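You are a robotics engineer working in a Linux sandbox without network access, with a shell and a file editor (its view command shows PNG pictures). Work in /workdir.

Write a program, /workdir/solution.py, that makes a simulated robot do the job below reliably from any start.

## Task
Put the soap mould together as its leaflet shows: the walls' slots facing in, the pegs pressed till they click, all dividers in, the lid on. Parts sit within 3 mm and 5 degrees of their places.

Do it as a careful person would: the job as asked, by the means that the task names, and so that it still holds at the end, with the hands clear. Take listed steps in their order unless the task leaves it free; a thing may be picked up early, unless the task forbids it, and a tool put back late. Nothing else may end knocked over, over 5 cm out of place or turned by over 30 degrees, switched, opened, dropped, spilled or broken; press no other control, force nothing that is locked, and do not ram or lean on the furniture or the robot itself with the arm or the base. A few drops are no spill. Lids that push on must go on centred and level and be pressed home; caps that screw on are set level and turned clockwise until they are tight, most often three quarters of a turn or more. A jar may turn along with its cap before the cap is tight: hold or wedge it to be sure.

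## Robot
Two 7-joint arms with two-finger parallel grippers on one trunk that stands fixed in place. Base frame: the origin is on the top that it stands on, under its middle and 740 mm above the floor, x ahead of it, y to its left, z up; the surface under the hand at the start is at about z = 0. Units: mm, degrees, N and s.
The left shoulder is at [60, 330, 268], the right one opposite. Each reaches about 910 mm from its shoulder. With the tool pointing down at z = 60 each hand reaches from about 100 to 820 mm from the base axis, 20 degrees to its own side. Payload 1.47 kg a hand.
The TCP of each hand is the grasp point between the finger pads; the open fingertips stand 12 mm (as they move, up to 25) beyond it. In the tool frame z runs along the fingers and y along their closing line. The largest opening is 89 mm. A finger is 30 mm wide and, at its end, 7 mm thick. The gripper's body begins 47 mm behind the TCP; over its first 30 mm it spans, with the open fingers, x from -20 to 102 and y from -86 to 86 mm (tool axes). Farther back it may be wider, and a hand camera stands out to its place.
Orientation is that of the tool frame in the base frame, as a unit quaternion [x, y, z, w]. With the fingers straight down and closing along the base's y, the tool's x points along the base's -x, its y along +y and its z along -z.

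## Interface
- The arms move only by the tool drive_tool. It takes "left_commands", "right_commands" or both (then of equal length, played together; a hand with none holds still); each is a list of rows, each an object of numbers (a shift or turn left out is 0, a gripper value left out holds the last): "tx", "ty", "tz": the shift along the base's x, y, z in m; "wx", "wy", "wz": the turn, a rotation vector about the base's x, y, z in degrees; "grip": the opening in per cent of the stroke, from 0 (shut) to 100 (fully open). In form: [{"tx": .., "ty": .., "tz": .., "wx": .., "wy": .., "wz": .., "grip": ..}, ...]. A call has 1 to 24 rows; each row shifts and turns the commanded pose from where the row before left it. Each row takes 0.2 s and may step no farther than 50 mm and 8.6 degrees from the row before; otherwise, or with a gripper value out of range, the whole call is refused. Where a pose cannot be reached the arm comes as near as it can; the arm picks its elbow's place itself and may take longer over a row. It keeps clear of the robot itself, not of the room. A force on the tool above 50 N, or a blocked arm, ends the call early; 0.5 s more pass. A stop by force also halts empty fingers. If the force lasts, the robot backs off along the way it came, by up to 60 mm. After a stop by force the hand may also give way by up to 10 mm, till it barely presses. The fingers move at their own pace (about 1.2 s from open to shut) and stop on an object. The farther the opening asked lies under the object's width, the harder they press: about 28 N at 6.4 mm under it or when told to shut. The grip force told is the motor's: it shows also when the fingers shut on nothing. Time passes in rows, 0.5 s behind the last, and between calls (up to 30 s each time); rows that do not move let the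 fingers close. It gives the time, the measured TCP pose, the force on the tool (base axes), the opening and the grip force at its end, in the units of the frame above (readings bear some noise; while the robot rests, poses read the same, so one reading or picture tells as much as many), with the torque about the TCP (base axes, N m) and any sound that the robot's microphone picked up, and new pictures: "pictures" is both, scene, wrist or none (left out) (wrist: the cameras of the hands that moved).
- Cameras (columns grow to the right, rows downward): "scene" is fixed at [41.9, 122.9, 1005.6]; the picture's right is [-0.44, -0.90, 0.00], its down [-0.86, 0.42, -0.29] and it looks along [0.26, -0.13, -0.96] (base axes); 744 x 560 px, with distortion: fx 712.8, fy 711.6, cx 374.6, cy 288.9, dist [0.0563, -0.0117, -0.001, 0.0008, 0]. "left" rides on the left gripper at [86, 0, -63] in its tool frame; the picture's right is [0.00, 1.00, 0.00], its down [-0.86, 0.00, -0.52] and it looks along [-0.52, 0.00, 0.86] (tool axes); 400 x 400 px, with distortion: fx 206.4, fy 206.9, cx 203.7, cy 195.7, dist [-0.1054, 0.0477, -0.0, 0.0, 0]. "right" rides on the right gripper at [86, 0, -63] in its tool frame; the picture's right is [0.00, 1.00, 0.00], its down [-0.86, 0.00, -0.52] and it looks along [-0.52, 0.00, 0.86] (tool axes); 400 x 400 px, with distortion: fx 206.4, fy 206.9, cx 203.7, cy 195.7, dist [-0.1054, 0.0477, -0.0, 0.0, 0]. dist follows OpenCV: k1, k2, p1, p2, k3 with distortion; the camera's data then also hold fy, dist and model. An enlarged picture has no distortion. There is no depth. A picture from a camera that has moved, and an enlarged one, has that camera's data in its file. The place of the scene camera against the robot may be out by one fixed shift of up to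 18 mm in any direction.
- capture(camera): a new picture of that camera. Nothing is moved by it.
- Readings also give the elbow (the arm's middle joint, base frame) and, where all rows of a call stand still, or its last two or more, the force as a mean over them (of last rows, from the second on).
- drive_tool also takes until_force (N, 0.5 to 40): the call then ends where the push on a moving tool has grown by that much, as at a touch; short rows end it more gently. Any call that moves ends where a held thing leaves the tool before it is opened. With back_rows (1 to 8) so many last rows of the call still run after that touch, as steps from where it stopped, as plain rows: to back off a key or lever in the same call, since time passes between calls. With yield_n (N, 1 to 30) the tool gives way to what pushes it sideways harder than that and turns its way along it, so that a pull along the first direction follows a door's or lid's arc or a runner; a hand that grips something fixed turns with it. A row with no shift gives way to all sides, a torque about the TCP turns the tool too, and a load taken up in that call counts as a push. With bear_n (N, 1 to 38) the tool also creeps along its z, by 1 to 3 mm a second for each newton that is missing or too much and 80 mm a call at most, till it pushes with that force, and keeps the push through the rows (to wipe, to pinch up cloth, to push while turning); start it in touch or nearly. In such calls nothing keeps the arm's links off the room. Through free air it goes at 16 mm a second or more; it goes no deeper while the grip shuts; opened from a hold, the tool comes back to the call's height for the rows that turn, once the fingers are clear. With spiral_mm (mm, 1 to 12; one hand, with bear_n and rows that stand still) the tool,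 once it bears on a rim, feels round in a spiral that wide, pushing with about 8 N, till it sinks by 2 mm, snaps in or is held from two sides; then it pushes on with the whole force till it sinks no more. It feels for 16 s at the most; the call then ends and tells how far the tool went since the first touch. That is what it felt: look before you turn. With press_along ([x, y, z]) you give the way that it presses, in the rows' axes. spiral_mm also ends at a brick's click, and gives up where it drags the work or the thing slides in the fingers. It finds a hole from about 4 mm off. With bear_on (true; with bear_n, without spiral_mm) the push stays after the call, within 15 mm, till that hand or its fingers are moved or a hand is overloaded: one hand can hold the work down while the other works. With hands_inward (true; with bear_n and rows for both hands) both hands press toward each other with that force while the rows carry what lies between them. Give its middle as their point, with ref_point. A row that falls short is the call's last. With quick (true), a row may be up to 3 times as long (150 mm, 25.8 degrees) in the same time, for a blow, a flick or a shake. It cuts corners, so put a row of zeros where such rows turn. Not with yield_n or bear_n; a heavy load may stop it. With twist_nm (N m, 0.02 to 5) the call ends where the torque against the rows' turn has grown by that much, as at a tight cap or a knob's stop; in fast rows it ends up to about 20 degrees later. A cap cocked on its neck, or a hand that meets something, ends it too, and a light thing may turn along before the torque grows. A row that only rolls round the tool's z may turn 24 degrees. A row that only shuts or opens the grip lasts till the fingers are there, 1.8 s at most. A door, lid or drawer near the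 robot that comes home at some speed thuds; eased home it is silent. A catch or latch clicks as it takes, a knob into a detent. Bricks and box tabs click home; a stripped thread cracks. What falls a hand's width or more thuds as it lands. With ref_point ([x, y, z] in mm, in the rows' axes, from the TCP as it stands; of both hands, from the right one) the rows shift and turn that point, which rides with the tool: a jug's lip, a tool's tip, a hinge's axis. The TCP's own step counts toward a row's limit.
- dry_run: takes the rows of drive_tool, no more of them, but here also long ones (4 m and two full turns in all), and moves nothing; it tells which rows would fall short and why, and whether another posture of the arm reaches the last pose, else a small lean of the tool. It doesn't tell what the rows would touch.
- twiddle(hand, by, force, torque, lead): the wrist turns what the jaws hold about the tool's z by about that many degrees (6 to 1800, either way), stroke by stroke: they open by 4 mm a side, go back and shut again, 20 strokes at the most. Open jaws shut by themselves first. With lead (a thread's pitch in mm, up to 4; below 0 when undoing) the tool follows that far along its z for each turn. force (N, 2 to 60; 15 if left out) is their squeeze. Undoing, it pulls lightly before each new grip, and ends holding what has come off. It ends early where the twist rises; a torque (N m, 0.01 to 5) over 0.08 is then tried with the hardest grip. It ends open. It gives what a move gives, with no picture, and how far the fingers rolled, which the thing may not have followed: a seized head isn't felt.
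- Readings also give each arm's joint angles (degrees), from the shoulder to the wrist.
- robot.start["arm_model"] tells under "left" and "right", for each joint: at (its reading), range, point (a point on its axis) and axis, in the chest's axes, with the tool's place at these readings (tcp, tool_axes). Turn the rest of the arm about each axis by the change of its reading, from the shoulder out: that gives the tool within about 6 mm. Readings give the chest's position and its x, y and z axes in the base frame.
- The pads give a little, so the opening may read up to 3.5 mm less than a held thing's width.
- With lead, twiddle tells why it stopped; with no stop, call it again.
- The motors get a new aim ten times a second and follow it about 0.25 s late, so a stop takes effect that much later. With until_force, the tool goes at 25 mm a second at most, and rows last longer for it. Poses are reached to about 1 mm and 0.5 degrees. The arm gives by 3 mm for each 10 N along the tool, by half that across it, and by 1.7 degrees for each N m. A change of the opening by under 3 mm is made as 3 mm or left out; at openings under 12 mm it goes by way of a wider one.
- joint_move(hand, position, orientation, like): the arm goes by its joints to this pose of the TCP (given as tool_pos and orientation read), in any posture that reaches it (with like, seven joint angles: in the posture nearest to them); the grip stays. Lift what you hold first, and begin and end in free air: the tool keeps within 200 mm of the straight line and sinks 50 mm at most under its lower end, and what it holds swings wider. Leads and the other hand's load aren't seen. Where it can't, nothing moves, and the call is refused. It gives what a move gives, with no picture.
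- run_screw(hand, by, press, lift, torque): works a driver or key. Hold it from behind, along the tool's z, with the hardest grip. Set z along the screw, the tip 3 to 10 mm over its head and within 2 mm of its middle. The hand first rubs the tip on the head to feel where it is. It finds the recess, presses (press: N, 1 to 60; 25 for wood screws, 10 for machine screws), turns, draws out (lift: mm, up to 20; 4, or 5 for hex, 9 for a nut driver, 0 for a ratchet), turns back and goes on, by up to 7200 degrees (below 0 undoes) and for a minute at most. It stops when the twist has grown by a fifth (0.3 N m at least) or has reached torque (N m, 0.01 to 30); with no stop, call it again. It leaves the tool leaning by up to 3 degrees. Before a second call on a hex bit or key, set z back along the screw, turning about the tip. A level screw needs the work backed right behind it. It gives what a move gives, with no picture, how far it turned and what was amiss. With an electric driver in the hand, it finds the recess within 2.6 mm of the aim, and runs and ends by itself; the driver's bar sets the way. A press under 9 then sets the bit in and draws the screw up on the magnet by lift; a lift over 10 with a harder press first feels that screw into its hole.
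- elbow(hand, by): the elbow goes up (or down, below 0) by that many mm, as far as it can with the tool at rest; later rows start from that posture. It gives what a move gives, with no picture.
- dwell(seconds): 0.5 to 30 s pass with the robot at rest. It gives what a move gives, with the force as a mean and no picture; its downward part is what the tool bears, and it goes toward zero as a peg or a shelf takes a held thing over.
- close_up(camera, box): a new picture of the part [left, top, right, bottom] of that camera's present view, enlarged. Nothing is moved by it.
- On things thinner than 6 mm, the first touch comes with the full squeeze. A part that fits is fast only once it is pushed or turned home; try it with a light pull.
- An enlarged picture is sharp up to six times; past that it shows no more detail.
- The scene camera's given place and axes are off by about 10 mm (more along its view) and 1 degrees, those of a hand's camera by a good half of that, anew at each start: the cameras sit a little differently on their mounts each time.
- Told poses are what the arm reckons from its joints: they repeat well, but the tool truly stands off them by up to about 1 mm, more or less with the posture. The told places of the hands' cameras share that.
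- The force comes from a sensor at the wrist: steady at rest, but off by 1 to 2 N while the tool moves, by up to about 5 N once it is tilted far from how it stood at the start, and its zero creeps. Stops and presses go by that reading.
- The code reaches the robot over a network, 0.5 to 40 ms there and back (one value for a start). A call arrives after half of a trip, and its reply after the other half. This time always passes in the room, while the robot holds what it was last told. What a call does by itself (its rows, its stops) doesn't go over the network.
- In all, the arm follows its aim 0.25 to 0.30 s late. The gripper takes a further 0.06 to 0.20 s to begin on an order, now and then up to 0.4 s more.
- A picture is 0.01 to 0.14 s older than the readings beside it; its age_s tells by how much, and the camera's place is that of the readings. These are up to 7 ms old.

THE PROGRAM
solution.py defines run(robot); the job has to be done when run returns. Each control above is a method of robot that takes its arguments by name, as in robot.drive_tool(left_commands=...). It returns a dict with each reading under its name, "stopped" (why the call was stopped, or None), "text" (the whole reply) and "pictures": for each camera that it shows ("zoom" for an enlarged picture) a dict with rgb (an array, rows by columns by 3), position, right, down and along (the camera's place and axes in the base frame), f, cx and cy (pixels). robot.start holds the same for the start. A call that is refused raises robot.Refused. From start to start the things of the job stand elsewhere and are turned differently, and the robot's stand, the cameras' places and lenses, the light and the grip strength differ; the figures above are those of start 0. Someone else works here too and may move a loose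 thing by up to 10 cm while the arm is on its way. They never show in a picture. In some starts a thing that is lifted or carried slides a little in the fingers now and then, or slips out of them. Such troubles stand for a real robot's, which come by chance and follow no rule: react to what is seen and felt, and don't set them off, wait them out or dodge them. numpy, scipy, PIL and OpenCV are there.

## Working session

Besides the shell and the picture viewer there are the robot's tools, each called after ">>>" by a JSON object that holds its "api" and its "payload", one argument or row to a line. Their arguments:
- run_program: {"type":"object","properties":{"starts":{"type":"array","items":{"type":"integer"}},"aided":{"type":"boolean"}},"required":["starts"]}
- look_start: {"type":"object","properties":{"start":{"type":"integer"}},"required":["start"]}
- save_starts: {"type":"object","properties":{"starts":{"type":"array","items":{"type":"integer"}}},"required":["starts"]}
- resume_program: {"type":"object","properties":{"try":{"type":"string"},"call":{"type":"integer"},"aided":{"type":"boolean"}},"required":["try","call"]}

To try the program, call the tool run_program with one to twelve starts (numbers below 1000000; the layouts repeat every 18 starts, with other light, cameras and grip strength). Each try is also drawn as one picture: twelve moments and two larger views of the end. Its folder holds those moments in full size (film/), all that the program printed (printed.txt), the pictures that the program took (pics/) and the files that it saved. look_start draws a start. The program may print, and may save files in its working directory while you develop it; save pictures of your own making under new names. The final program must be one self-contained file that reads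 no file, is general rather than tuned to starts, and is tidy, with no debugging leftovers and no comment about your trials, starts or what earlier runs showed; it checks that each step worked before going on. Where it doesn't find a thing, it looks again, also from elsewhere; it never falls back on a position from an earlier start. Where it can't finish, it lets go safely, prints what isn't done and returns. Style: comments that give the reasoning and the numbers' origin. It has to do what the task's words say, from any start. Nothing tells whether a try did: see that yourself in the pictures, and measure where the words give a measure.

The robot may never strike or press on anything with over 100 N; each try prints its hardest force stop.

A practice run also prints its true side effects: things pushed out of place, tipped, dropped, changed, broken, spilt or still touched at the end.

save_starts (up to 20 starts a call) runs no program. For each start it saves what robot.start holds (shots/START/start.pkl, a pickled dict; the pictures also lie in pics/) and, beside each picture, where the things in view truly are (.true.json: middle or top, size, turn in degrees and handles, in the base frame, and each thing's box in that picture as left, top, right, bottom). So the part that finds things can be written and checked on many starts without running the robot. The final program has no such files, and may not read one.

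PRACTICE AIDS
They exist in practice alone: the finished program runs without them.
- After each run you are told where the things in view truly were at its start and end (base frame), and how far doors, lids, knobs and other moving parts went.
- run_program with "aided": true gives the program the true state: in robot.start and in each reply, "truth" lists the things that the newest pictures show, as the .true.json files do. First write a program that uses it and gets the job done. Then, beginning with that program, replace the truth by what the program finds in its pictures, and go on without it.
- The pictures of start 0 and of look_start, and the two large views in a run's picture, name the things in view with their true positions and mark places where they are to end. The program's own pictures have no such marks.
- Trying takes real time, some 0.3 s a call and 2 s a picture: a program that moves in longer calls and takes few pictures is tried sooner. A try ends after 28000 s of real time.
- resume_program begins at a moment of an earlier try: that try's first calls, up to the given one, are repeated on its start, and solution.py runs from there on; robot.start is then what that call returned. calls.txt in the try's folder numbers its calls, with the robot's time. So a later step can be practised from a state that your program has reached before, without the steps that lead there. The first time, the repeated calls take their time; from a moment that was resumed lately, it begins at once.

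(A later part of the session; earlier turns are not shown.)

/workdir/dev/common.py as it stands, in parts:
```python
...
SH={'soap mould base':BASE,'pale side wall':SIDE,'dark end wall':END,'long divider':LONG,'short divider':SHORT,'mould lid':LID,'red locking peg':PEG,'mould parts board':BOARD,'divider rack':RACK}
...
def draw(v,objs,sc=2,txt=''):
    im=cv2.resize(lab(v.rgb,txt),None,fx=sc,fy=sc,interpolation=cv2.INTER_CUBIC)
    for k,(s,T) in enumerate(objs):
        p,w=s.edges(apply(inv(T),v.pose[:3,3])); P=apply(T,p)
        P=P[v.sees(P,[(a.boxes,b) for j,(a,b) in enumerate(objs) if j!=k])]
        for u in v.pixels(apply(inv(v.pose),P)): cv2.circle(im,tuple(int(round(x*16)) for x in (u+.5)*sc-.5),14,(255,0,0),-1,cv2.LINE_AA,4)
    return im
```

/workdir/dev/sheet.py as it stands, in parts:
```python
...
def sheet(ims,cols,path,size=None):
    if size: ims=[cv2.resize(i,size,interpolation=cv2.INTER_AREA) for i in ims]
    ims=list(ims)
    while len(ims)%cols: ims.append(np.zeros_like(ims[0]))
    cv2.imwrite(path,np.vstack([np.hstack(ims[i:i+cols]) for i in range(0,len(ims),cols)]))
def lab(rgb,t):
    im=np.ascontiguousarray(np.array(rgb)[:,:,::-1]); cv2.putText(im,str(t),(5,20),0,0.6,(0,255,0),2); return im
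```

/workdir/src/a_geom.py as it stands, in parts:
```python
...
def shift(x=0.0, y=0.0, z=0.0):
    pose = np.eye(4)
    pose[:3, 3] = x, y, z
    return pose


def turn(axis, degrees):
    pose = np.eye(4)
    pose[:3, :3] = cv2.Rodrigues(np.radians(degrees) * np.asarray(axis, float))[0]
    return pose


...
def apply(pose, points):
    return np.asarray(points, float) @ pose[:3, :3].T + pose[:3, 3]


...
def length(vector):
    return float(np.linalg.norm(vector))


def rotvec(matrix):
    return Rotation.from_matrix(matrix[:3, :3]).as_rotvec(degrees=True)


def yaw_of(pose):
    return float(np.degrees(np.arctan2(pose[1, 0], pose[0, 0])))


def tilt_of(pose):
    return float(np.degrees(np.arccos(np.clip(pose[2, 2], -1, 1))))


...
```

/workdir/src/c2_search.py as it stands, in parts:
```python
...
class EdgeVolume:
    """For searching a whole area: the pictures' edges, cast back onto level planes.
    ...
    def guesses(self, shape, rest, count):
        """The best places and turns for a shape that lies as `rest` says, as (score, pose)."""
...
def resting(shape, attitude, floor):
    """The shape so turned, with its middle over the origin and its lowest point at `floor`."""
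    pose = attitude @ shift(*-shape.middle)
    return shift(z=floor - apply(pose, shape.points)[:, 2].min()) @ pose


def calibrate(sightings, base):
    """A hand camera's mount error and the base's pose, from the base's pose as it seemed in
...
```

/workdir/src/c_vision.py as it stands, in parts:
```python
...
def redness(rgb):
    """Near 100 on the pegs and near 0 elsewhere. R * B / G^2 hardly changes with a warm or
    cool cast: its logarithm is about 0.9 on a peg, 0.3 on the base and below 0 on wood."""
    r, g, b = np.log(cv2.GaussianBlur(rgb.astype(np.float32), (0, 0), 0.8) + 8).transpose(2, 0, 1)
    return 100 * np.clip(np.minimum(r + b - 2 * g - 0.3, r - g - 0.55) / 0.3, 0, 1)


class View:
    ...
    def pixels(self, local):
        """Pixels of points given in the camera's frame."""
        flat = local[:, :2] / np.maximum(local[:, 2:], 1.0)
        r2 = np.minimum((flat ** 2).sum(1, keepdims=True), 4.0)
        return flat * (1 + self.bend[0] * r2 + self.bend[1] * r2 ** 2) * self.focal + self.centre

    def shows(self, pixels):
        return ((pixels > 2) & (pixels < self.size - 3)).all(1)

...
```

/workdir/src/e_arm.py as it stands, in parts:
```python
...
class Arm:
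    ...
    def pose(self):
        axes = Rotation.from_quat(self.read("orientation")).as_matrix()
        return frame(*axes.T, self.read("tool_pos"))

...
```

```bash
cd /workdir; cat src/d_kin.py src/e_arm.py; cat dev/common.py dev/sheet.py dev/evalcal.py dev/rec_survey.py
```

```text
from a_geom import *
# ---------------------------------------------------------------------------
# Arm kinematics, used to choose among grips and postures before anything moves.
# ---------------------------------------------------------------------------


class Kinematics:
    def __init__(self, model, chest):
        self.zero = np.array(model["at"])
        self.low, self.high = np.array(model["range"]).T
        self.pivots = apply(chest, model["point"])
        self.axes = unit(np.array(model["axis"]) @ chest[:3, :3].T)
        self.tool = chest @ frame(*model["tool_axes"], model["tcp"])
        self.shoulder = self.pivots[0]

    def forward(self, joints):
        """The tool's pose, and each joint's pivot and axis."""
        chain, pivots, axes = np.eye(4), [], []
        for pivot, axis, angle in zip(self.pivots, self.axes, joints - self.zero):
            pivots.append(apply(chain, pivot))
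            axes.append(chain[:3, :3] @ axis)
            link = turn(axis, angle)
            link[:3, 3] = pivot - link[:3, :3] @ pivot
            chain = chain @ link
        return chain @ self.tool, np.array(pivots), np.array(axes)

    def room(self, joints):
        """Degrees left to the nearest joint limit."""
        return float(np.minimum(joints - self.low, self.high - joints).min())

    def posture(self, goal):
        """Elbow-up joint angles that reach the goal, or None (damped least squares)."""
        wrist = goal[:3, 3] - 250 * goal[:3, 2] - self.shoulder
        heading = np.degrees(np.arctan2(wrist[1], wrist[0])) * np.sign(self.axes[0, 2])
        joints = np.array([heading, -30.0, 0.0, 130.0, 0.0, 80.0, 0.0])
        tool, _, axes = self.forward(joints)
        joints[6] = between(tool, goal)[1] @ axes[6]
        for _ in range(40):
            tool, pivots, axes = self.forward(joints)
            by, spin = between(tool, goal)
            if length(by) < 0.5 and length(spin) < 0.2:
                joints = (joints + 180) % 360 - 180
                return joints if self.room(joints) > 2 else None
            # One degree counts as 4 mm. The upper arm's roll stays 0: that keeps the elbow up.
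            jacobian = np.vstack([np.radians(np.cross(axes, tool[:3, 3] - pivots)).T, 4 * axes.T])
            jacobian[:, 2] = 0
            step = jacobian.T @ np.linalg.solve(jacobian @ jacobian.T + 0.05 * np.eye(6),
                                                np.r_[by, 4 * spin])
            joints = joints + step * min(1.0, 20 / np.abs(step).max())
        return None
from c_vision import *
from d_kin import *
# ---------------------------------------------------------------------------
# One arm with its gripper and camera.
# ---------------------------------------------------------------------------


class Trouble(Exception):
    """A step did not work out; the caller looks again and retries."""


class Arm:
    def __init__(self, robot, side, readings):
        self.robot, self.side, self.readings = robot, side, readings
        self.sign = 1 if side == "left" else -1
        chest = frame(*readings["chest axes"], readings["chest position"])
        self.model = Kinematics(readings["arm_model"][side], chest)
        self.mount = np.eye(4)  # the camera's true pose in its told frame
        self.lens = View(readings["pictures"][side], self.mount)
        self.aim = self.pose  # the commanded pose, from which drive_tool's rows go on
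        self.reply = {}

    def read(self, name):
        return np.array(self.readings[f"{self.side}_{name}"], float)

    @property
    def pose(self):
        axes = Rotation.from_quat(self.read("orientation")).as_matrix()
        return frame(*axes.T, self.read("tool_pos"))

    @property
    def opening(self):
        return float(self.read("opening"))

    def solid(self):
        return gripper_boxes(self.opening), self.pose

    def call(self, control, **arguments):
        self.reply = getattr(self.robot, control)(**arguments)
        self.readings.update(self.reply)
        return self.reply["stopped"]

    def rows(self, goals, stride, swing=8.0):
        """Rows that lead from the aim through the goals in straight lines."""
        rows = []
        for start, end in zip([self.aim] + goals, goals):
            by, spin = between(start, end)
            count = int(np.ceil(max(length(by) / stride, length(spin) / swing, 1.0) - 1e-6))
            values = (np.r_[by / 1000, spin] / count).tolist()
            rows += [dict(zip(("tx", "ty", "tz", "wx", "wy", "wz"), values))] * count
        return rows

    def drive(self, *goals, stride=30.0, **options):
        """Go through the goals at `stride` mm a row. Returns why the move stopped, or None."""
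        rows = self.rows(list(goals), stride)
        for first in range(0, len(rows), 24):
            commands = {f"{self.side}_commands": rows[first:first + 24]}
            stopped = self.call("drive_tool", **commands, **options)
            if stopped:
                self.aim = self.pose
                return stopped
        self.aim = goals[-1]
        return None

    def jump(self, goal):
        """Go by the joints into the elbow-up posture for this pose; free air only."""
        joints = self.model.posture(goal)
        like = {} if joints is None else {"like": joints.tolist()}
        try:
            stopped = self.call("joint_move", hand=self.side, position=goal[:3, 3].tolist(),
                                orientation=Rotation.from_matrix(goal[:3, :3]).as_quat().tolist(),
                                **like)
        except self.robot.Refused as refusal:
            raise Trouble(f"the {self.side} arm cannot get there: {refusal}") from None
        self.aim = self.pose if stopped else goal
        if stopped:
            raise Trouble(f"the {self.side} arm stopped on its way: {stopped}")

    def grip(self, opening):
        row = {"grip": float(np.clip(100 * opening / STROKE, 0, 100))}
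        self.call("drive_tool", **{f"{self.side}_commands": [row]})

    def picture(self, window=None):
        """The whole view, or the window (left, top, right, bottom) of it enlarged."""
        if window is None:
            picture = self.robot.capture(camera=self.side)["pictures"][self.side]
        else:
            window = [int(v) for v in window]
            picture = self.robot.close_up(camera=self.side, box=window)["pictures"]["zoom"]
        return View(picture, self.mount, [(finger_boxes(self.opening), self.pose)])

    def close_up(self, points, margin=15):
        """An enlarged picture of these points, as far as they are in view."""
        pixels = self.lens.pixels(apply(inv(self.pose @ CAMERA @ self.mount), points))
        pixels = np.clip(pixels, 0, self.lens.size)
        width = self.lens.size.min()
        side = np.clip(np.ptp(pixels, axis=0).max() + 2 * margin, width / 5, width)
        corner = np.clip((pixels.min(0) + pixels.max(0) - side) / 2, 0, self.lens.size - side)
        return self.picture([*corner, *(corner + side)])

    def panorama(self, area):
        """Enlarged tiles, about 0.6 mm a pixel, of an area (two corners) of the table."""
        xs, ys = (np.linspace(low, high, int(np.ceil((high - low) / 220)) + 1)
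                  for low, high in np.transpose(area))
        return [self.close_up([(x, y, 20) for x in xs[i:i + 2] for y in ys[j:j + 2]], margin=3)
                for i in range(len(xs) - 1) for j in range(len(ys) - 1)]


def viewpoint(eye, target, yaw):
    """The tool pose that puts the camera at `eye` and the target in the middle of what the
    fingers leave free (12 degrees off the tool's axis). The camera stands out toward `yaw`."""
    sight = unit(np.subtract(target, eye, dtype=float))
    sideways = unit(np.cross(sight, turn(EZ, yaw)[:3, 0]))
    gaze = frame(np.cross(sideways, sight), sideways, sight, eye)
    return gaze @ turn(EY, 12) @ shift(*-CAMERA[:3, 3])
import os; os.environ['OPENBLAS_NUM_THREADS']='1'
import sys,pickle,glob,time; sys.path[:0]=['/workdir/src','/workdir/dev']
from c2_search import *
from sheet import *
np.set_printoptions(precision=2,suppress=True,linewidth=170)
SH={'soap mould base':BASE,'pale side wall':SIDE,'dark end wall':END,'long divider':LONG,'short divider':SHORT,'mould lid':LID,'red locking peg':PEG,'mould parts board':BOARD,'divider rack':RACK}
def tpose(t):
    s=SH[t['name']]; return shift(*t['centre'])@turn(EZ,t['yaw'])@turn(EX,90 if t['tilt']>80 else 0)@shift(*-s.middle)
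def draw(v,objs,sc=2,txt=''):
    im=cv2.resize(lab(v.rgb,txt),None,fx=sc,fy=sc,interpolation=cv2.INTER_CUBIC)
    for k,(s,T) in enumerate(objs):
        p,w=s.edges(apply(inv(T),v.pose[:3,3])); P=apply(T,p)
        P=P[v.sees(P,[(a.boxes,b) for j,(a,b) in enumerate(objs) if j!=k])]
        for u in v.pixels(apply(inv(v.pose),P)): cv2.circle(im,tuple(int(round(x*16)) for x in (u+.5)*sc-.5),14,(255,0,0),-1,cv2.LINE_AA,4)
    return im
import cv2,numpy as np
def sheet(ims,cols,path,size=None):
    if size: ims=[cv2.resize(i,size,interpolation=cv2.INTER_AREA) for i in ims]
    ims=list(ims)
    while len(ims)%cols: ims.append(np.zeros_like(ims[0]))
    cv2.imwrite(path,np.vstack([np.hstack(ims[i:i+cols]) for i in range(0,len(ims),cols)]))
def lab(rgb,t):
    im=np.ascontiguousarray(np.array(rgb)[:,:,::-1]); cv2.putText(im,str(t),(5,20),0,0.6,(0,255,0),2); return im
from common import *
for f in sorted(glob.glob('/workdir/runs/007*/survey.pkl')):
    D=pickle.load(open(f,'rb')); t0=time.time()
    for k in ('survey','calib','full'):
        for s,vs in D[k]:
            for v in vs: v.blockers=[(b[:8],p) for b,p in v.blockers]
    tb=[t for t in D['truth'] if t['name']=='soap mould base'][0]
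    views=D['survey'][1][1]
    g=EdgeVolume(views,[(150,-150),(520,270)],False).guesses(BASE,np.eye(4),6)
    fits=[Fit(BASE,p,views,[],(4,4,5,1,1,1.5)) for s,p in g]
    b=max(fits,key=lambda f:f.evidence); base=shift(*b.pose[:2,3])@turn(EZ,yaw_of(b.pose))
    print(f[18:25],np.array([s for s,p in g][:3]),np.array([f.support for f in fits][:4]),base[:2,3]-tb['centre'][:2],round(time.time()-t0,1))
    for side in ('left','right'):
        for rnd,sl in enumerate(((9,9,5,1,1,2),(2,2,2,.5,.5,.5))):
            S=[(v[0],Fit(BASE,base,v,[],sl)) for s,v in D['calib'] if s==side]
            m,base,e=calibrate([(v,f.pose) for v,f in S],base); S[0][0].mount[:]=m
        print('   ',side[0],np.array([f.support for v,f in S]),m[:3,3],rotvec(m),base[:2,3],round(yaw_of(base),2),'rms',round(e,2))
    for k in ('survey','calib','full'):
        for s,vs in D[k]:
            for v in vs: v.fields={}
    pickle.dump(D,open(f.replace('survey.pkl','cal.pkl'),'wb'))
import sys,pickle; sys.path[:0]=['/workdir/dev','/workdir/src']
from e_arm import *
class Rec:
    def __init__(s,r): s.r=r; s.truth={}; s.Refused=r.Refused; s.start=r.start; s.add(r.start)
    def add(s,o):
        for t in o.get('truth',[]): s.truth[(t['name'],tuple(t['centre']))]=t
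    def __getattr__(s,n):
        def f(**k):
            o=getattr(s.r,n)(**k); s.add(o); return o
        return f
def run(robot):
    robot=Rec(robot); rd=dict(robot.start)
    arms=[Arm(robot,s,rd) for s in ('left','right')]
    out={'survey':[],'calib':[]}
    for a in arms: a.jump(shift(250,a.sign*480,300)@turn(EZ,a.sign*30)@DOWN)
    for a in arms:
        for eye,tg,yaw in (((470,460,440),(350,320,0),0),((230,170,440),(330,270,0),180)):
            m=[1,a.sign,1]
            a.jump(viewpoint(np.multiply(eye,m),np.multiply(tg,m),yaw)); out['survey'].append((a.side,a.panorama([(90,30),(630,660)] if a.sign>0 else [(90,-570),(630,50)]))); out.setdefault('full',[]).append((a.side,[a.picture()]))
        b=np.array([t for t in robot.truth.values() if t['name']=='soap mould base'][-1]['centre'])
        d=b-a.model.shoulder; az=np.degrees(np.arctan2(d[1],d[0]))
        for k in (-115,0,115):
            yaw=az+a.sign*k
            eye=b+apply(turn(EZ,yaw),[80,0,300]); a.jump(viewpoint(eye,b,yaw))
            out['calib'].append((a.side,[a.close_up(b+np.array([[135,0,0],[-135,0,0],[0,135,0],[0,-135,0]]))]))
        a.jump(shift(250,a.sign*480,300)@turn(EZ,a.sign*30)@DOWN)
    out['truth']=list(robot.truth.values())
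    pickle.dump(out,open('survey.pkl','wb'))
```

View /workdir/start0/pics/000_scene.png

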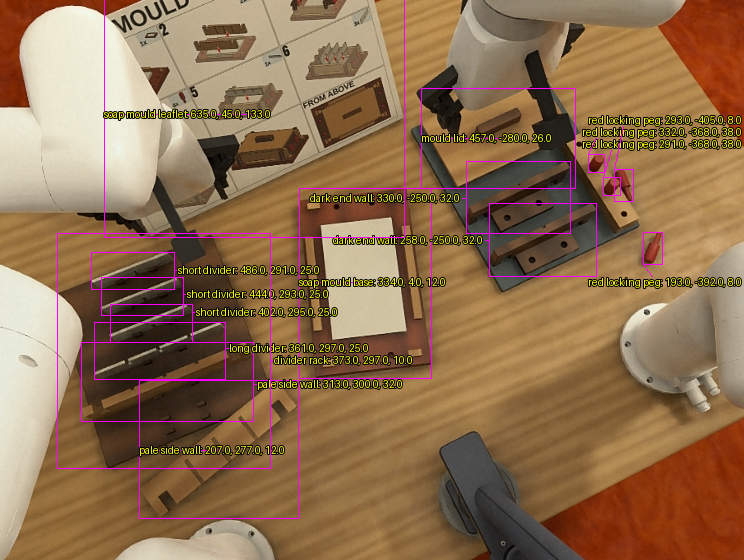

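```bash
cd /workdir; python3 - <<'E'
import sys; sys.path[:0]=['dev','src']
from common import *
D=pickle.load(open('runs/007_start36/survey.pkl','rb'))
for t in D['truth']: print({k:v for k,v in t.items() if k not in('box','boxes')})
E
```

```text
{'name': 'soap mould base', 'centre': [334.0, 4.0, 12.0], 'size': [264.0, 160.0, 24.0], 'yaw': 161.0, 'tilt': 0, 'foot_top_z': [0.0, 24.0]}
{'name': 'pale side wall', 'centre': [207.0, 277.0, 12.0], 'size': [224.0, 12.0, 46.0], 'yaw': -77.0, 'tilt': 96, 'foot_top_z': [0.0, 23.0]}
{'name': 'pale side wall', 'centre': [313.0, 300.0, 32.0], 'size': [224.0, 12.0, 46.0], 'yaw': -93.0, 'tilt': 0, 'foot_top_z': [9.0, 55.0]}
{'name': 'long divider', 'centre': [361.0, 297.0, 25.0], 'size': [177.0, 4.0, 31.0], 'yaw': -93.0, 'tilt': 0, 'foot_top_z': [9.0, 40.0]}
{'name': 'short divider', 'centre': [402.0, 295.0, 25.0], 'size': [109.0, 4.0, 31.0], 'yaw': -93.0, 'tilt': 0, 'foot_top_z': [9.0, 40.0]}
{'name': 'short divider', 'centre': [444.0, 293.0, 25.0], 'size': [109.0, 4.0, 31.0], 'yaw': -93.0, 'tilt': 0, 'foot_top_z': [9.0, 40.0]}
{'name': 'short divider', 'centre': [486.0, 291.0, 25.0], 'size': [109.0, 4.0, 31.0], 'yaw': -93.0, 'tilt': 0, 'foot_top_z': [9.0, 40.0]}
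{'name': 'dark end wall', 'centre': [258.0, -250.0, 32.0], 'size': [156.0, 43.0, 46.0], 'yaw': -90.0, 'tilt': 0, 'foot_top_z': [9.0, 55.0]}
{'name': 'dark end wall', 'centre': [330.0, -250.0, 32.0], 'size': [156.0, 43.0, 46.0], 'yaw': -90.0, 'tilt': 0, 'foot_top_z': [9.0, 55.0]}
{'name': 'mould lid', 'centre': [457.0, -280.0, 26.0], 'size': [196.0, 120.0, 34.0], 'yaw': -90.0, 'tilt': 0, 'foot_top_z': [9.0, 43.0]}
{'name': 'red locking peg', 'centre': [193.0, -392.0, 8.0], 'size': [16.0, 16.0, 49.0], 'yaw': -52.0, 'tilt': 90, 'foot_top_z': [0.0, 16.0]}
{'name': 'red locking peg', 'centre': [291.0, -368.0, 38.0], 'size': [16.0, 16.0, 49.0], 'yaw': -90.0, 'tilt': 0, 'foot_top_z': [13.0, 62.0]}
{'name': 'red locking peg', 'centre': [332.0, -368.0, 38.0], 'size': [16.0, 16.0, 49.0], 'yaw': -90.0, 'tilt': 0, 'foot_top_z': [13.0, 62.0]}
{'name': 'red locking peg', 'centre': [293.0, -405.0, 8.0], 'size': [16.0, 16.0, 49.0], 'yaw': -102.0, 'tilt': 90, 'foot_top_z': [-3.0, 19.0]}
{'name': 'soap mould leaflet', 'centre': [635.0, 45.0, 133.0], 'size': [420.0, 193.0, 265.0], 'yaw': -89.0, 'tilt': 0, 'foot_top_z': [0.0, 265.0]}
{'name': 'mould parts board', 'centre': [375.0, -280.0, 18.0], 'size': [226.0, 290.0, 35.0], 'yaw': -90.0, 'tilt': 0, 'foot_top_z': [0.0, 35.0]}
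{'name': 'divider rack', 'centre': [373.0, 297.0, 10.0], 'size': [236.0, 262.0, 20.0], 'yaw': -93.0, 'tilt': 0, 'foot_top_z': [0.0, 20.0]}
```

```bash
cd /workdir; cat > dev/evalcal.py <<'E'
from common import *
def sight(views,near,r):
    g=EdgeVolume(views,[near[:2,3]-r,near[:2,3]+r],False).guesses(BASE,np.eye(4),3)
    f=max([Fit(BASE,p,views,[],(4,4,6,1,1,1.5)) for s,p in g],key=lambda f:f.evidence)
    if f.pose[:3,0]@near[:3,0]<0: f.pose=f.pose@turn(EZ,180)
    return f
for f in sorted(glob.glob('/workdir/runs/007*/survey.pkl')):
    D=pickle.load(open(f,'rb')); t0=time.time()
    for k in ('survey','calib','full'):
        for s,vs in D[k]:
            for v in vs: v.blockers=[(b[:8],p) for b,p in v.blockers]
    tb=[t for t in D['truth'] if t['name']=='soap mould base'][0]
    b=sight(D['survey'][1][1],shift(330,60),200); base=shift(*b.pose[:2,3])@turn(EZ,yaw_of(b.pose))
    print(f[18:25],tb['centre'],tb['yaw'])
    for side in ('left','right'):
        for rnd in range(2):
            S=[(vs,sight(vs,base,30) if rnd==0 else Fit(BASE,base,vs,[],(4,4,4,.5,.5,1))) for s,vs in D['calib']+(D['survey'] if rnd else []) if s==side]
            S=[(vs,f_) for vs,f_ in S if f_.support>0.55]
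            m,base,e=calibrate([(v,f_.pose) for vs,f_ in S for v in vs],base); S[0][0][0].mount[:]=m
        print('   ',side[0],np.array([f_.support for v,f_ in S]),m[:3,3],rotvec(m),base[:2,3],round(yaw_of(base),2),'rms',round(e,2))
    D['base']=base
    for k in ('survey','calib','full'):
        for s,vs in D[k]:
            for v in vs: v.fields={}
    pickle.dump(D,open(f.replace('survey.pkl','cal.pkl'),'wb'))
E
time python3 dev/evalcal.py
```

```text
start36 [334.0, 4.0, 12.0] 161.0
    l [0.82 0.83 0.84 0.82 0.82] [ 0.02 -1.04  2.67] [ 0.02  0.2  -0.33] [333.36   2.76] -19.42 rms 0.27
    r [0.84 0.84 0.81 0.74 0.75] [ 1.14 -1.77  4.25] [ 0.16 -0.09  0.05] [333.52   3.32] -19.42 rms 0.27
start38 [277.0, 56.0, 12.0] 157.0
    l [0.81 0.81 0.81 0.77 0.82] [ 0.54 -1.17 -3.22] [-0.45 -0.83 -0.26] [275.15  55.79] -23.29 rms 0.43
    r [0.86 0.85 0.84 0.79 0.82] [-1.15 -8.91  0.35] [-0.22  0.46 -0.12] [276.44  55.63] -23.2 rms 0.41
start40 [319.0, 13.0, 12.0] 2.0
    l [0.83 0.8  0.81 0.8  0.78] [0.88 2.89 8.61] [ 0.29 -0.05  0.5 ] [318.82  13.02] 2.18 rms 0.18
    r [0.85 0.84 0.8  0.78 0.76] [-2.19  6.28  8.57] [-0.1  -0.19  0.23] [318.45  13.41] 2.2 rms 0.26
start41 [316.0, -6.0, 12.0] 25.0
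    l [0.87 0.85 0.87 0.81 0.8 ] [ 4.15  2.91 -4.6 ] [-0.47  0.11 -0.05] [315.41  -5.76] 25.19 rms 0.24
    r [0.8  0.84 0.81 0.79 0.8 ] [ 0.72 -4.73  9.42] [-0.12  0.11  0.08] [316.39  -5.77] 25.09 rms 0.19
start44 [289.0, 153.0, 12.0] 155.0
    l [0.77 0.82 0.8  0.73 0.82] [-8.18 -4.35  8.78] [0.28 0.45 0.27] [290.08 153.03] -24.55 rms 0.24
    r [0.84 0.85 0.83 0.81 0.8 ] [ -0.24  -4.79 -11.43] [-0.27  0.97  0.16] [289.38 152.73] -24.51 rms 0.24
start46 [289.0, 149.0, 12.0] 151.0
    l [0.78 0.83 0.83 0.72 0.84] [-1.05 -0.9   0.52] [ 0.44  0.41 -0.19] [287.9  148.45] -29.24 rms 0.18
    r [0.82 0.83 0.83 0.79 0.83] [-3.5  -5.18  0.42] [ 0.53 -0.48 -0.43] [289.16 148.62] -29.3 rms 0.16
start47 [324.0, -16.0, 12.0] -92.0
    l [0.75 0.8  0.78 0.77 0.79] [-4.73  0.79  6.49] [0.33 0.04 0.03] [324.55 -15.84] 87.75 rms 0.19
    r [0.78 0.81 0.8  0.72 0.83] [ 4.14 -4.81  2.08] [-0.4   0.05  0.05] [324.74 -15.54] 87.74 rms 0.21
start48 [290.0, 28.0, 12.0] -178.0
    l [0.83 0.81 0.81 0.77 0.8 ] [-5.55  0.41 -4.44] [ 0.13 -0.09  0.55] [289.73  27.96] 2.38 rms 0.15
    r [0.86 0.85 0.8  0.82 0.83] [  5.85  -2.06 -12.47] [ 0.05 -0.28 -0.13] [291.06  27.85] 2.19 rms 0.25
start50 [271.0, 41.0, 12.0] 2.0
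    l [0.83 0.78 0.8  0.76 0.79] [ 4.79  0.98 -1.02] [ 1.16  0.48 -0.73] [271.48  40.66] 2.37 rms 0.49
    r [0.81 0.77 0.76 0.71 0.71] [-0.44 -4.36 -3.75] [0.93 0.03 0.71] [271.12  39.5 ] 2.29 rms 0.36
start51 [369.0, -36.0, 12.0] 11.0
    l [0.84 0.8  0.82 0.82 0.76] [ 0.42 -4.37  5.91] [-0.41 -0.53  0.32] [369.09 -36.6 ] 10.63 rms 0.23
    r [0.79 0.82 0.75 0.74 0.79] [ 1.05 -0.03  4.46] [-0.44 -0.08 -0.35] [369.48 -36.29] 10.71 rms 0.2
start52 [302.0, 55.0, 12.0] -156.0
    l [0.84 0.82 0.84 0.78 0.79] [0.52 6.14 9.81] [-0.22  0.18 -0.29] [301.24  55.33] 23.67 rms 0.26
    r [0.79 0.81 0.76 0.76 0.76] [ 0.89 -5.57  3.98] [ 0.3  -0.28  0.18] [301.72  55.16] 23.54 rms 0.19
start53 [301.0, 59.0, 12.0] -95.0
    l [0.81 0.81 0.83 0.83 0.85] [ 0.36 -3.93 -1.54] [ 0.33 -0.19  0.02] [300.21  58.66] 85.36 rms 0.31
    r [0.83 0.87 0.86 0.7  0.85] [ 1.28 -3.54 13.58] [-0.   -0.49  0.63] [300.31  59.11] 85.26 rms 0.19
real	0m25.231s
user	0m24.845s
sys	0m0.308s
```

```bash
cd /workdir; cat > dev/t1.py <<'E'
from common import *
ims=[]
for f in sorted(glob.glob('/workdir/runs/007*/cal.pkl'))[:12]:
    D=pickle.load(open(f,'rb')); t0=time.time()
    L=[v for s,vs in D['survey'] if s=='left' for v in vs]; R=[v for s,vs in D['survey'] if s=='right' for v in vs]
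    for nm,views,area in (('divider rack',L,[(200,150),(550,560)]),('mould parts board',R,[(200,-450),(550,-50)])):
        t=[t for t in D['truth'] if t['name']==nm][0]; s=SH[nm]
        g=EdgeVolume(views,area,False).guesses(s,np.eye(4),4)
        fits=[Fit(s,p@turn(EZ,a),views,[],(4,4,2,.3,.3,1.5)) for sc,p in g for a in (0,180)]
        b=max(fits,key=lambda f:f.evidence)
        print(f[18:25],nm[-5:],np.array([x for x,p in g]),np.array([f_.support for f_ in fits]),b.pose[:3,3]-[*t['centre'][:2],0],round((yaw_of(b.pose)-t['yaw']+90)%360-90,1),round(time.time()-t0,1))
        if f[23:25] in('38',) and nm=='divider rack':
            ims=[draw(v,[(s,b.pose)]) for v in (L[4],L[13])]
sheet(ims,2,'dev/a.png')
E
time python3 dev/t1.py
```

```text
start36  rack [0.75 0.59 0.58 0.56] [0.62 0.46 0.41 0.33 0.41 0.36 0.41 0.32] [-0.99 -0.99 -0.95] -0.2 1.4
start36 board [0.72 0.54 0.54 0.52] [0.69 0.39 0.44 0.3  0.49 0.33 0.47 0.35] [-0.49 -0.18 -0.15] 0.0 2.6
start38  rack [0.7  0.62 0.59 0.56] [0.55 0.45 0.41 0.36 0.39 0.37 0.38 0.39] [-1.59 -0.84 -2.1 ] -0.3 1.6
start38 board [0.69 0.56 0.52 0.5 ] [0.69 0.36 0.56 0.29 0.54 0.3  0.56 0.36] [-1.   -0.2  -0.34] 0.1 2.7
start40  rack [0.7  0.57 0.55 0.5 ] [0.5  0.36 0.36 0.31 0.31 0.33 0.33 0.31] [-0.32 -0.32 -0.46] -0.4 1.3
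start40 board [0.65 0.43 0.42 0.42] [0.64 0.33 0.27 0.22 0.44 0.24 0.47 0.24] [-0.46  0.09 -0.49] -0.1 2.4
start41  rack [0.73 0.63 0.58 0.55] [0.54 0.45 0.37 0.33 0.34 0.34 0.36 0.32] [-0.92  0.16 -1.28] -0.1 1.5
start41 board [0.65 0.46 0.44 0.43] [0.69 0.34 0.45 0.26 0.49 0.3  0.52 0.25] [ 0.1   0.23 -0.87] -0.1 2.7
start44  rack [0.71 0.59 0.58 0.54] [0.48 0.32 0.37 0.3  0.28 0.33 0.3  0.27] [ 1.21 -0.1  -1.15] 0.0 1.3
start44 board [0.72 0.57 0.53 0.51] [0.74 0.49 0.56 0.37 0.45 0.31 0.51 0.41] [-0.24 -0.53 -0.49] 0.0 2.3
start46  rack [0.73 0.62 0.6  0.58] [0.51 0.36 0.33 0.31 0.31 0.29 0.32 0.25] [-0.2  -0.06 -1.06] -0.3 1.3
start46 board [0.7  0.51 0.49 0.45] [0.71 0.41 0.46 0.27 0.49 0.22 0.46 0.28] [-0.36 -0.33 -0.77] -0.1 2.3
start47  rack [0.7  0.51 0.48 0.45] [0.52 0.41 0.37 0.29 0.33 0.34 0.36 0.27] [ 0.18  0.43 -0.84] 0.3 1.4
start47 board [0.66 0.53 0.5  0.49] [0.65 0.43 0.48 0.36 0.44 0.33 0.29 0.34] [ 0.67  0.19 -0.51] 0.0 2.5
start48  rack [0.69 0.61 0.6  0.57] [0.48 0.39 0.37 0.31 0.31 0.33 0.36 0.32] [-1.08 -0.48 -1.46] -0.4 1.4
start48 board [0.77 0.64 0.59 0.57] [0.77 0.45 0.56 0.38 0.47 0.35 0.58 0.28] [-0.36 -1.47 -0.19] -0.1 2.6
start50  rack [0.74 0.6  0.6  0.59] [0.6  0.48 0.37 0.4  0.38 0.37 0.38 0.36] [ 0.33 -0.23 -0.84] -0.0 1.4
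start50 board [0.65 0.47 0.44 0.44] [0.55 0.2  0.41 0.15 0.35 0.11 0.42 0.16] [-1.15 -1.6   0.75] -0.1 2.5
start51  rack [0.69 0.62 0.57 0.55] [0.53 0.42 0.36 0.32 0.36 0.32 0.36 0.31] [-0.36  0.43 -1.13] 0.3 1.3
start51 board [0.63 0.52 0.48 0.48] [0.65 0.42 0.46 0.35 0.41 0.32 0.26 0.27] [ 0.38 -0.43 -0.12] 0.0 2.4
start52  rack [0.72 0.57 0.53 0.52] [0.56 0.42 0.38 0.3  0.34 0.33 0.33 0.32] [-1.13  0.73 -1.13] 0.4 1.3
start52 board [0.66 0.47 0.47 0.45] [0.64 0.35 0.38 0.24 0.43 0.25 0.4  0.29] [-0.57  0.01 -0.63] -0.0 2.4
start53  rack [0.73 0.63 0.59 0.57] [0.58 0.48 0.41 0.41 0.37 0.4  0.42 0.38] [-0.7  -0.74 -1.55] 0.1 1.4
start53 board [0.67 0.48 0.46 0.44] [0.61 0.3  0.42 0.22 0.31 0.25 0.41 0.23] [-0.35 -0.3  -0.28] -0.0 2.4
real	0m30.567s
user	0m30.418s
sys	0m0.136s
```

View /workdir/dev/a.png

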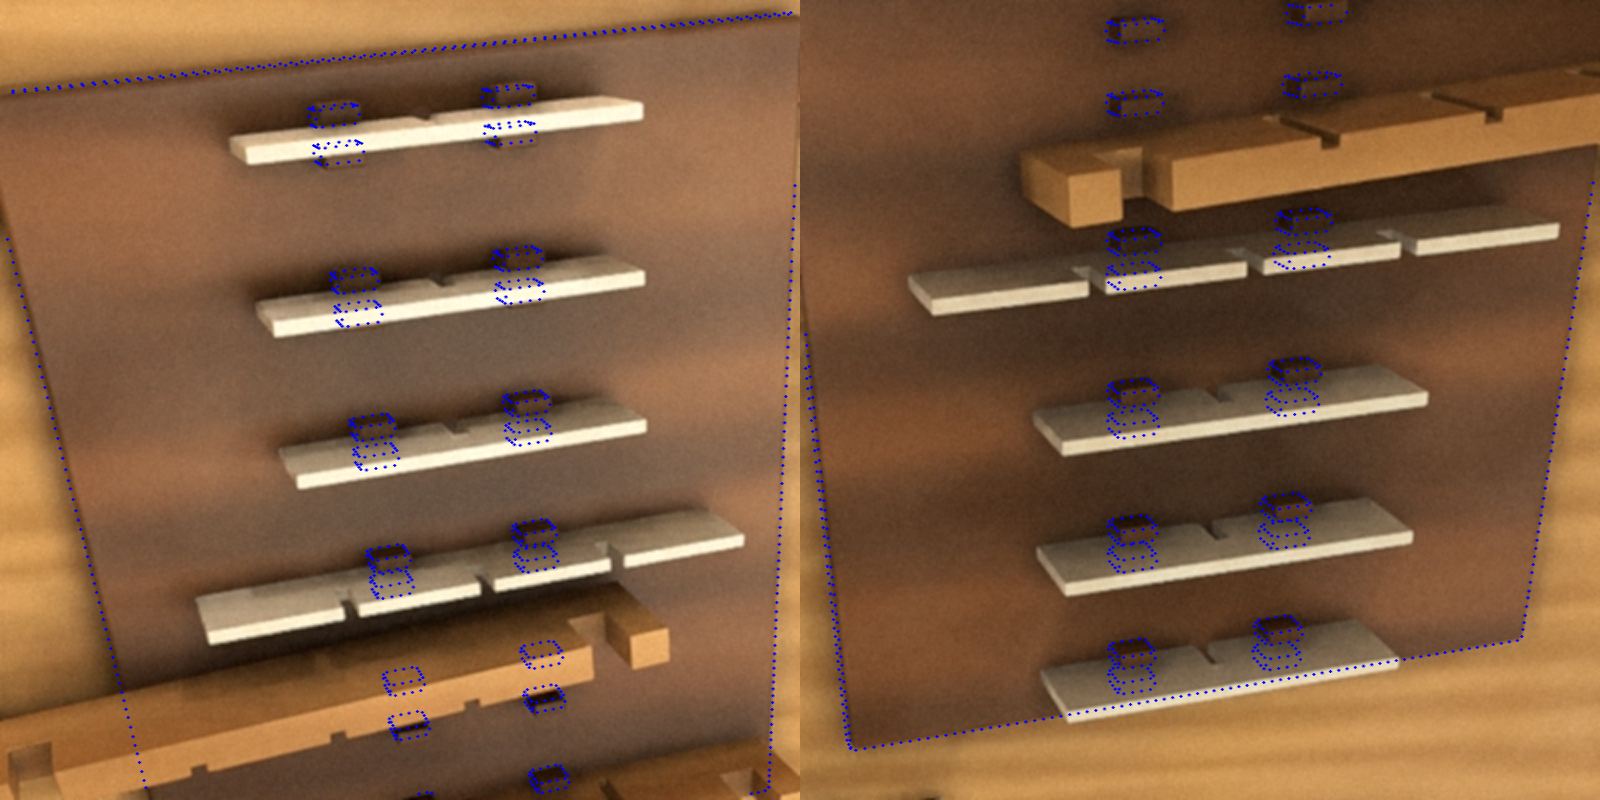

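```bash
cd /workdir; cat > dev/t2.py <<'E'
from common import *
UP=np.eye(4); FLAT=turn(EX,90)
for f in sorted(glob.glob('/workdir/runs/007*/cal.pkl'))[:12]:
    D=pickle.load(open(f,'rb')); t0=time.time(); print(f[18:25])
    for side,tray,area,kinds in (('left',RACK,[(90,30),(630,660)],(('pale side wall',2,(UP,FLAT)),('long divider',1,(UP,)),('short divider',3,(UP,)))),('right',BOARD,[(90,-570),(630,50)],(('dark end wall',2,(UP,)),('mould lid',1,(UP,))))):
        views=[v for s,vs in D['survey'] if s==side for v in vs]
        vol=EdgeVolume(views,area,False)
        b=max([Fit(tray,p@turn(EZ,a),views,[],(4,4,2,.3,.3,1.5)) for sc,p in vol.guesses(tray,UP,1) for a in (0,180)],key=lambda f:f.evidence)
        solids=[(tray.boxes,b.pose),(BASE.boxes,D['base'])]
        for nm,n,atts in kinds:
            s=SH[nm]; t1=time.time()
            g=sorted([x for a in atts for fl in (0,9) for x in vol.guesses(s,resting(s,a,fl),n+2)],key=lambda x:-x[0])
            t2=time.time()
            out=[]
            for sc,p in g:
                fs=[Fit(s,p@fl,views,solids,(4,4,4,5,2,1.5)) for fl in ([UP,turn(EZ,180)] if s is SIDE else [UP])]
                fs.sort(key=lambda f:-f.evidence); ft=fs[0]
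                c=apply(ft.pose,s.middle); d=min(length(c-t['centre']) for t in D['truth'] if t['name']==nm)
                out.append((ft.support,sc,d,tilt_of(ft.pose),fs[-1].support))
            out.sort(reverse=True)
            print('  ',nm[-9:],' '.join(('*' if d<4 else '')+f'{a:.2f}'[1:]+f'/{b:.2f}'.replace('0.','.')+(f'({d:.0f},{t:.0f}'+(f',{o:.2f}' if s is SIDE else '')+')' if d<4 else '') for a,b,d,t,o in out[:n+3]),f'{t2-t1:.1f} {time.time()-t2:.1f}')
E
time python3 dev/t2.py
```

```text
start36
   side wall *.84/.69(1,95,0.83) *.84/.80(1,95,0.83) *.73/.77(1,0,0.64) *.72/.68(1,0,0.64) .59/.52 1.2 1.3
   g divider *.78/.85(1,0) *.78/.79(1,0) .57/.77 .53/.76 0.5 0.2
   t divider *.90/.91(1,1) *.87/.83(2,3) *.87/.89(2,3) *.84/.89(1,0) .78/.83 .77/.85 0.3 0.3
    end wall *.75/.75(0,0) *.75/.60(0,0) *.74/.56(1,1) *.74/.71(1,1) .57/.54 0.5 0.3
   mould lid *.80/.83(1,0) *.80/.71(1,0) .49/.65 .44/.62 0.6 0.3
start38
   side wall *.67/.69(2,0,0.55) *.67/.77(2,0,0.55) *.64/.75(2,1,0.63) .45/.66 .44/.71 1.3 1.6
   g divider *.79/.87(2,0) *.79/.80(2,0) .55/.76 .55/.80 0.5 0.2
   t divider *.87/.87(3,0) *.86/.87(3,0) .81/.84 *.81/.80(2,0) .73/.84 .69/.80 0.3 0.3
    end wall *.80/.62(1,0) *.80/.63(0,0) *.80/.75(0,0) *.80/.72(1,0) .49/.59 0.6 0.3
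   mould lid *.81/.69(1,1) *.81/.87(1,1) *.79/.70(2,1) *.66/.64(4,1) 0.7 0.3
start40
   side wall *.67/.67(0,0,0.61) *.67/.76(0,0,0.61) *.65/.77(0,0,0.65) *.65/.63(0,0,0.65) .55/.66 1.2 1.4
   g divider *.73/.84(0,0) *.72/.77(0,0) .53/.76 .52/.75 0.4 0.2
   t divider *.86/.80(1,0) *.86/.90(1,0) *.85/.90(1,0) *.78/.82(1,0) *.78/.86(0,0) .77/.84 0.3 0.3
    end wall *.75/.55(1,0) *.75/.77(1,0) *.70/.65(0,4) *.70/.66(0,4) .51/.50 0.5 0.3
   mould lid *.75/.62(1,5) *.75/.60(1,5) .43/.48 .33/.46 0.6 0.2
start41
   side wall .82/.47 *.74/.71(1,1,0.68) *.74/.83(1,1,0.68) .53/.68 .51/.74 1.2 1.5
   g divider *.85/.90(1,0) *.85/.85(1,0) .59/.82 .59/.80 0.5 0.2
   t divider *.90/.90(1,0) *.88/.89(1,0) *.85/.89(1,0) .82/.84 .77/.83 .77/.88 0.3 0.2
    end wall *.74/.60(1,0) *.74/.74(1,0) *.73/.56(1,0) *.73/.67(1,0) .41/.49 0.6 0.3
   mould lid *.75/.58(2,1) *.75/.65(2,1) .45/.54 .44/.57 0.6 0.3
start44
   side wall *.65/.64(1,0,0.64) *.65/.73(0,0,0.64) *.63/.66(1,0,0.57) *.63/.72(1,0,0.57) .57/.68 1.3 1.5
   g divider *.74/.81(1,0) .62/.72 .56/.75 .56/.74 0.5 0.2
   t divider *.86/.87(1,0) *.83/.87(1,2) *.83/.80(1,2) *.81/.86(1,0) .80/.82 .74/.81 0.3 0.3
    end wall *.79/.74(1,1) *.76/.63(1,0) *.76/.78(1,0) *.60/.58(4,4) .43/.57 0.6 0.3
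   mould lid *.80/.85(1,1) *.80/.71(1,1) .57/.64 .57/.71 0.6 0.3
start46
   side wall *.70/.79(1,0,0.66) *.69/.68(2,4,0.64) *.67/.73(0,0,0.64) *.66/.68(1,0,0.68) .53/.73 1.5 1.6
   g divider *.79/.88(1,0) .62/.82 .59/.81 .56/.82 0.5 0.2
   t divider *.88/.88(1,0) *.88/.90(2,0) *.88/.85(2,0) .84/.85 .73/.88 .71/.87 0.3 0.4
    end wall *.77/.61(1,1) *.77/.72(1,1) *.72/.76(1,0) *.72/.63(1,0) .41/.48 0.7 0.4
   mould lid *.76/.70(1,1) *.76/.79(1,1) .42/.56 .42/.56 0.8 0.3
start47
   side wall *.65/.76(1,0,0.64) *.65/.68(1,0,0.64) *.65/.66(1,0,0.52) .53/.70 .51/.62 1.4 1.7
   g divider *.75/.85(2,6) *.75/.81(2,6) .62/.77 .59/.79 0.5 0.2
   t divider *.89/.88(1,1) *.89/.84(1,1) *.84/.84(2,3) *.83/.88(2,3) *.79/.87(0,0) *.79/.82(0,0) 0.3 0.3
    end wall *.69/.56(1,0) *.69/.70(1,0) *.69/.66(1,0) *.69/.55(1,0) .44/.46 0.6 0.4
   mould lid *.79/.80(1,0) *.79/.66(1,0) .48/.60 .43/.57 0.8 0.3
start48
   side wall *.67/.70(2,0,0.61) *.67/.79(2,0,0.61) *.66/.64(1,0,0.49) *.66/.75(1,0,0.65) .47/.69 1.5 1.7
   g divider *.74/.84(1,0) *.74/.78(1,0) .52/.77 .52/.74 0.6 0.2
   t divider *.86/.89(1,0) *.84/.89(2,0) *.80/.87(1,0) *.80/.81(1,0) .79/.84 .72/.80 0.3 0.4
    end wall *.77/.61(1,1) *.77/.62(1,0) *.77/.78(1,0) *.77/.74(1,1) .51/.62 0.7 0.4
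   mould lid *.84/.86(2,0) *.84/.71(2,0) .54/.66 .52/.70 0.7 0.3
start50
   side wall *.81/.78(1,91,0.78) *.81/.72(1,91,0.63) *.70/.66(1,0,0.67) *.70/.80(1,0,0.65) .57/.69 1.6 1.5
   g divider *.80/.81(0,0) *.80/.88(0,0) .56/.81 .54/.77 0.5 0.3
   t divider *.87/.90(0,0) *.86/.87(0,0) .83/.85 .72/.85 .71/.81 .69/.87 0.3 0.3
    end wall *.66/.67(2,0) *.66/.54(2,0) *.65/.67(2,0) *.65/.55(2,0) .46/.54 0.6 0.3
   mould lid *.66/.75(2,1) *.66/.60(2,1) .49/.54 .44/.57 0.7 0.3
start51
   side wall *.74/.80(1,1,0.65) *.74/.69(1,1,0.65) *.70/.76(1,0,0.68) .53/.68 .51/.69 1.5 1.5
   g divider *.85/.89(1,0) *.85/.82(1,0) .60/.76 .58/.81 0.5 0.3
   t divider *.90/.90(1,0) *.90/.90(1,0) .85/.84 *.84/.81(1,0) *.84/.90(1,0) .78/.88 0.3 0.3
    end wall *.69/.55(1,1) *.69/.67(1,1) *.68/.71(1,0) *.68/.54(1,0) .47/.53 0.6 0.3
   mould lid *.80/.80(0,0) *.80/.67(0,0) .48/.61 .45/.60 0.6 0.3
start52
   side wall *.71/.71(1,0,0.58) *.68/.75(1,1,0.61) *.67/.68(1,1,0.60) .52/.63 *.51/.65(4,1,0.48) 1.4 1.4
   g divider *.86/.82(2,0) *.86/.89(2,0) .62/.81 .59/.81 0.5 0.2
   t divider *.91/.91(1,0) *.91/.90(1,0) *.91/.82(1,0) *.88/.89(1,0) .83/.84 .80/.87 0.3 0.3
    end wall *.72/.52(0,1) *.72/.68(0,1) *.70/.56(1,0) *.70/.73(1,0) .45/.53 0.7 0.4
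   mould lid *.77/.69(1,5) *.76/.66(1,5) *.66/.51(2,5) .60/.55 0.7 0.3
start53
   side wall *.70/.77(1,0,0.67) *.68/.71(2,0,0.65) .54/.64 .53/.65 .52/.69 1.5 1.7
   g divider *.77/.82(1,0) *.77/.88(1,0) .55/.82 .53/.77 0.5 0.3
   t divider *.88/.90(1,0) *.85/.89(1,0) .83/.87 .74/.85 .71/.86 .67/.82 0.3 0.3
    end wall *.81/.78(0,1) *.81/.61(0,1) *.78/.71(1,0) *.78/.58(1,0) .49/.57 0.6 0.4
   mould lid *.75/.60(1,1) *.75/.75(1,1) .50/.58 .46/.53 0.7 0.3
real	1m43.572s
user	1m42.702s
sys	0m0.339s
```

```bash
cd /workdir; cat > dev/t3.py <<'E'
from common import *
ims=[];rs=[]
for f in sorted(glob.glob('/workdir/runs/007*/cal.pkl'))[:12]:
    D=pickle.load(open(f,'rb'))
    P=np.array([t['centre'] for t in D['truth'] if t['name']=='red locking peg'])
    print(f[18:25],[(*map(int,t['centre']),t['tilt']) for t in D['truth'] if t['name']=='red locking peg'])
    for st in (2,3):
        vs=D['survey'][st][1]
        v=max(vs,key=lambda v:(v.shows(v.pixels(apply(inv(v.pose),P)))).sum())
        ims.append(lab(v.rgb,f[23:25])); ims.append(cv2.cvtColor((redness(v.rgb)*2.5).astype(np.uint8),cv2.COLOR_GRAY2BGR))
sheet(ims,8,'dev/a.png',(240,240))
E
python3 dev/t3.py
```

```text
start36 [(193, -392, 8, 90), (291, -368, 38, 0), (332, -368, 38, 0), (293, -405, 8, 90)]
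start38 [(200, -318, 38, 0), (274, -373, 8, 90), (282, -318, 38, 0), (323, -318, 38, 0)]
start40 [(210, -446, 8, 90), (269, -409, 38, 0), (306, -459, 8, 90), (267, -347, 17, 90)]
start41 [(174, -396, 8, 90), (294, -410, 8, 90), (318, -342, 17, 90), (341, -425, 8, 90)]
start44 [(164, -247, 8, 90), (261, -272, 8, 90), (332, -218, 38, 0), (376, -254, 8, 90)]
start46 [(199, -203, 8, 90), (220, -301, 8, 90), (309, -258, 8, 90), (358, -253, 11, 98)]
start47 [(250, -368, 38, 0), (291, -368, 38, 0), (236, -404, 8, 90), (278, -445, 8, 90)]
start48 [(224, -332, 12, 101), (323, -401, 11, 99), (429, -406, 11, 97), (293, -459, 8, 90)]
start50 [(200, -318, 38, 0), (458, -207, 17, 90), (236, -386, 8, 90), (194, -356, 8, 90)]
start51 [(195, -399, 8, 90), (414, -401, 12, 100), (332, -368, 38, 0), (373, -368, 38, 0)]
start52 [(215, -341, 8, 90), (291, -318, 38, 0), (262, -360, 8, 90), (312, -252, 17, 90)]
start53 [(200, -318, 38, 0), (256, -269, 17, 90), (252, -352, 11, 98), (173, -384, 8, 90)]
```

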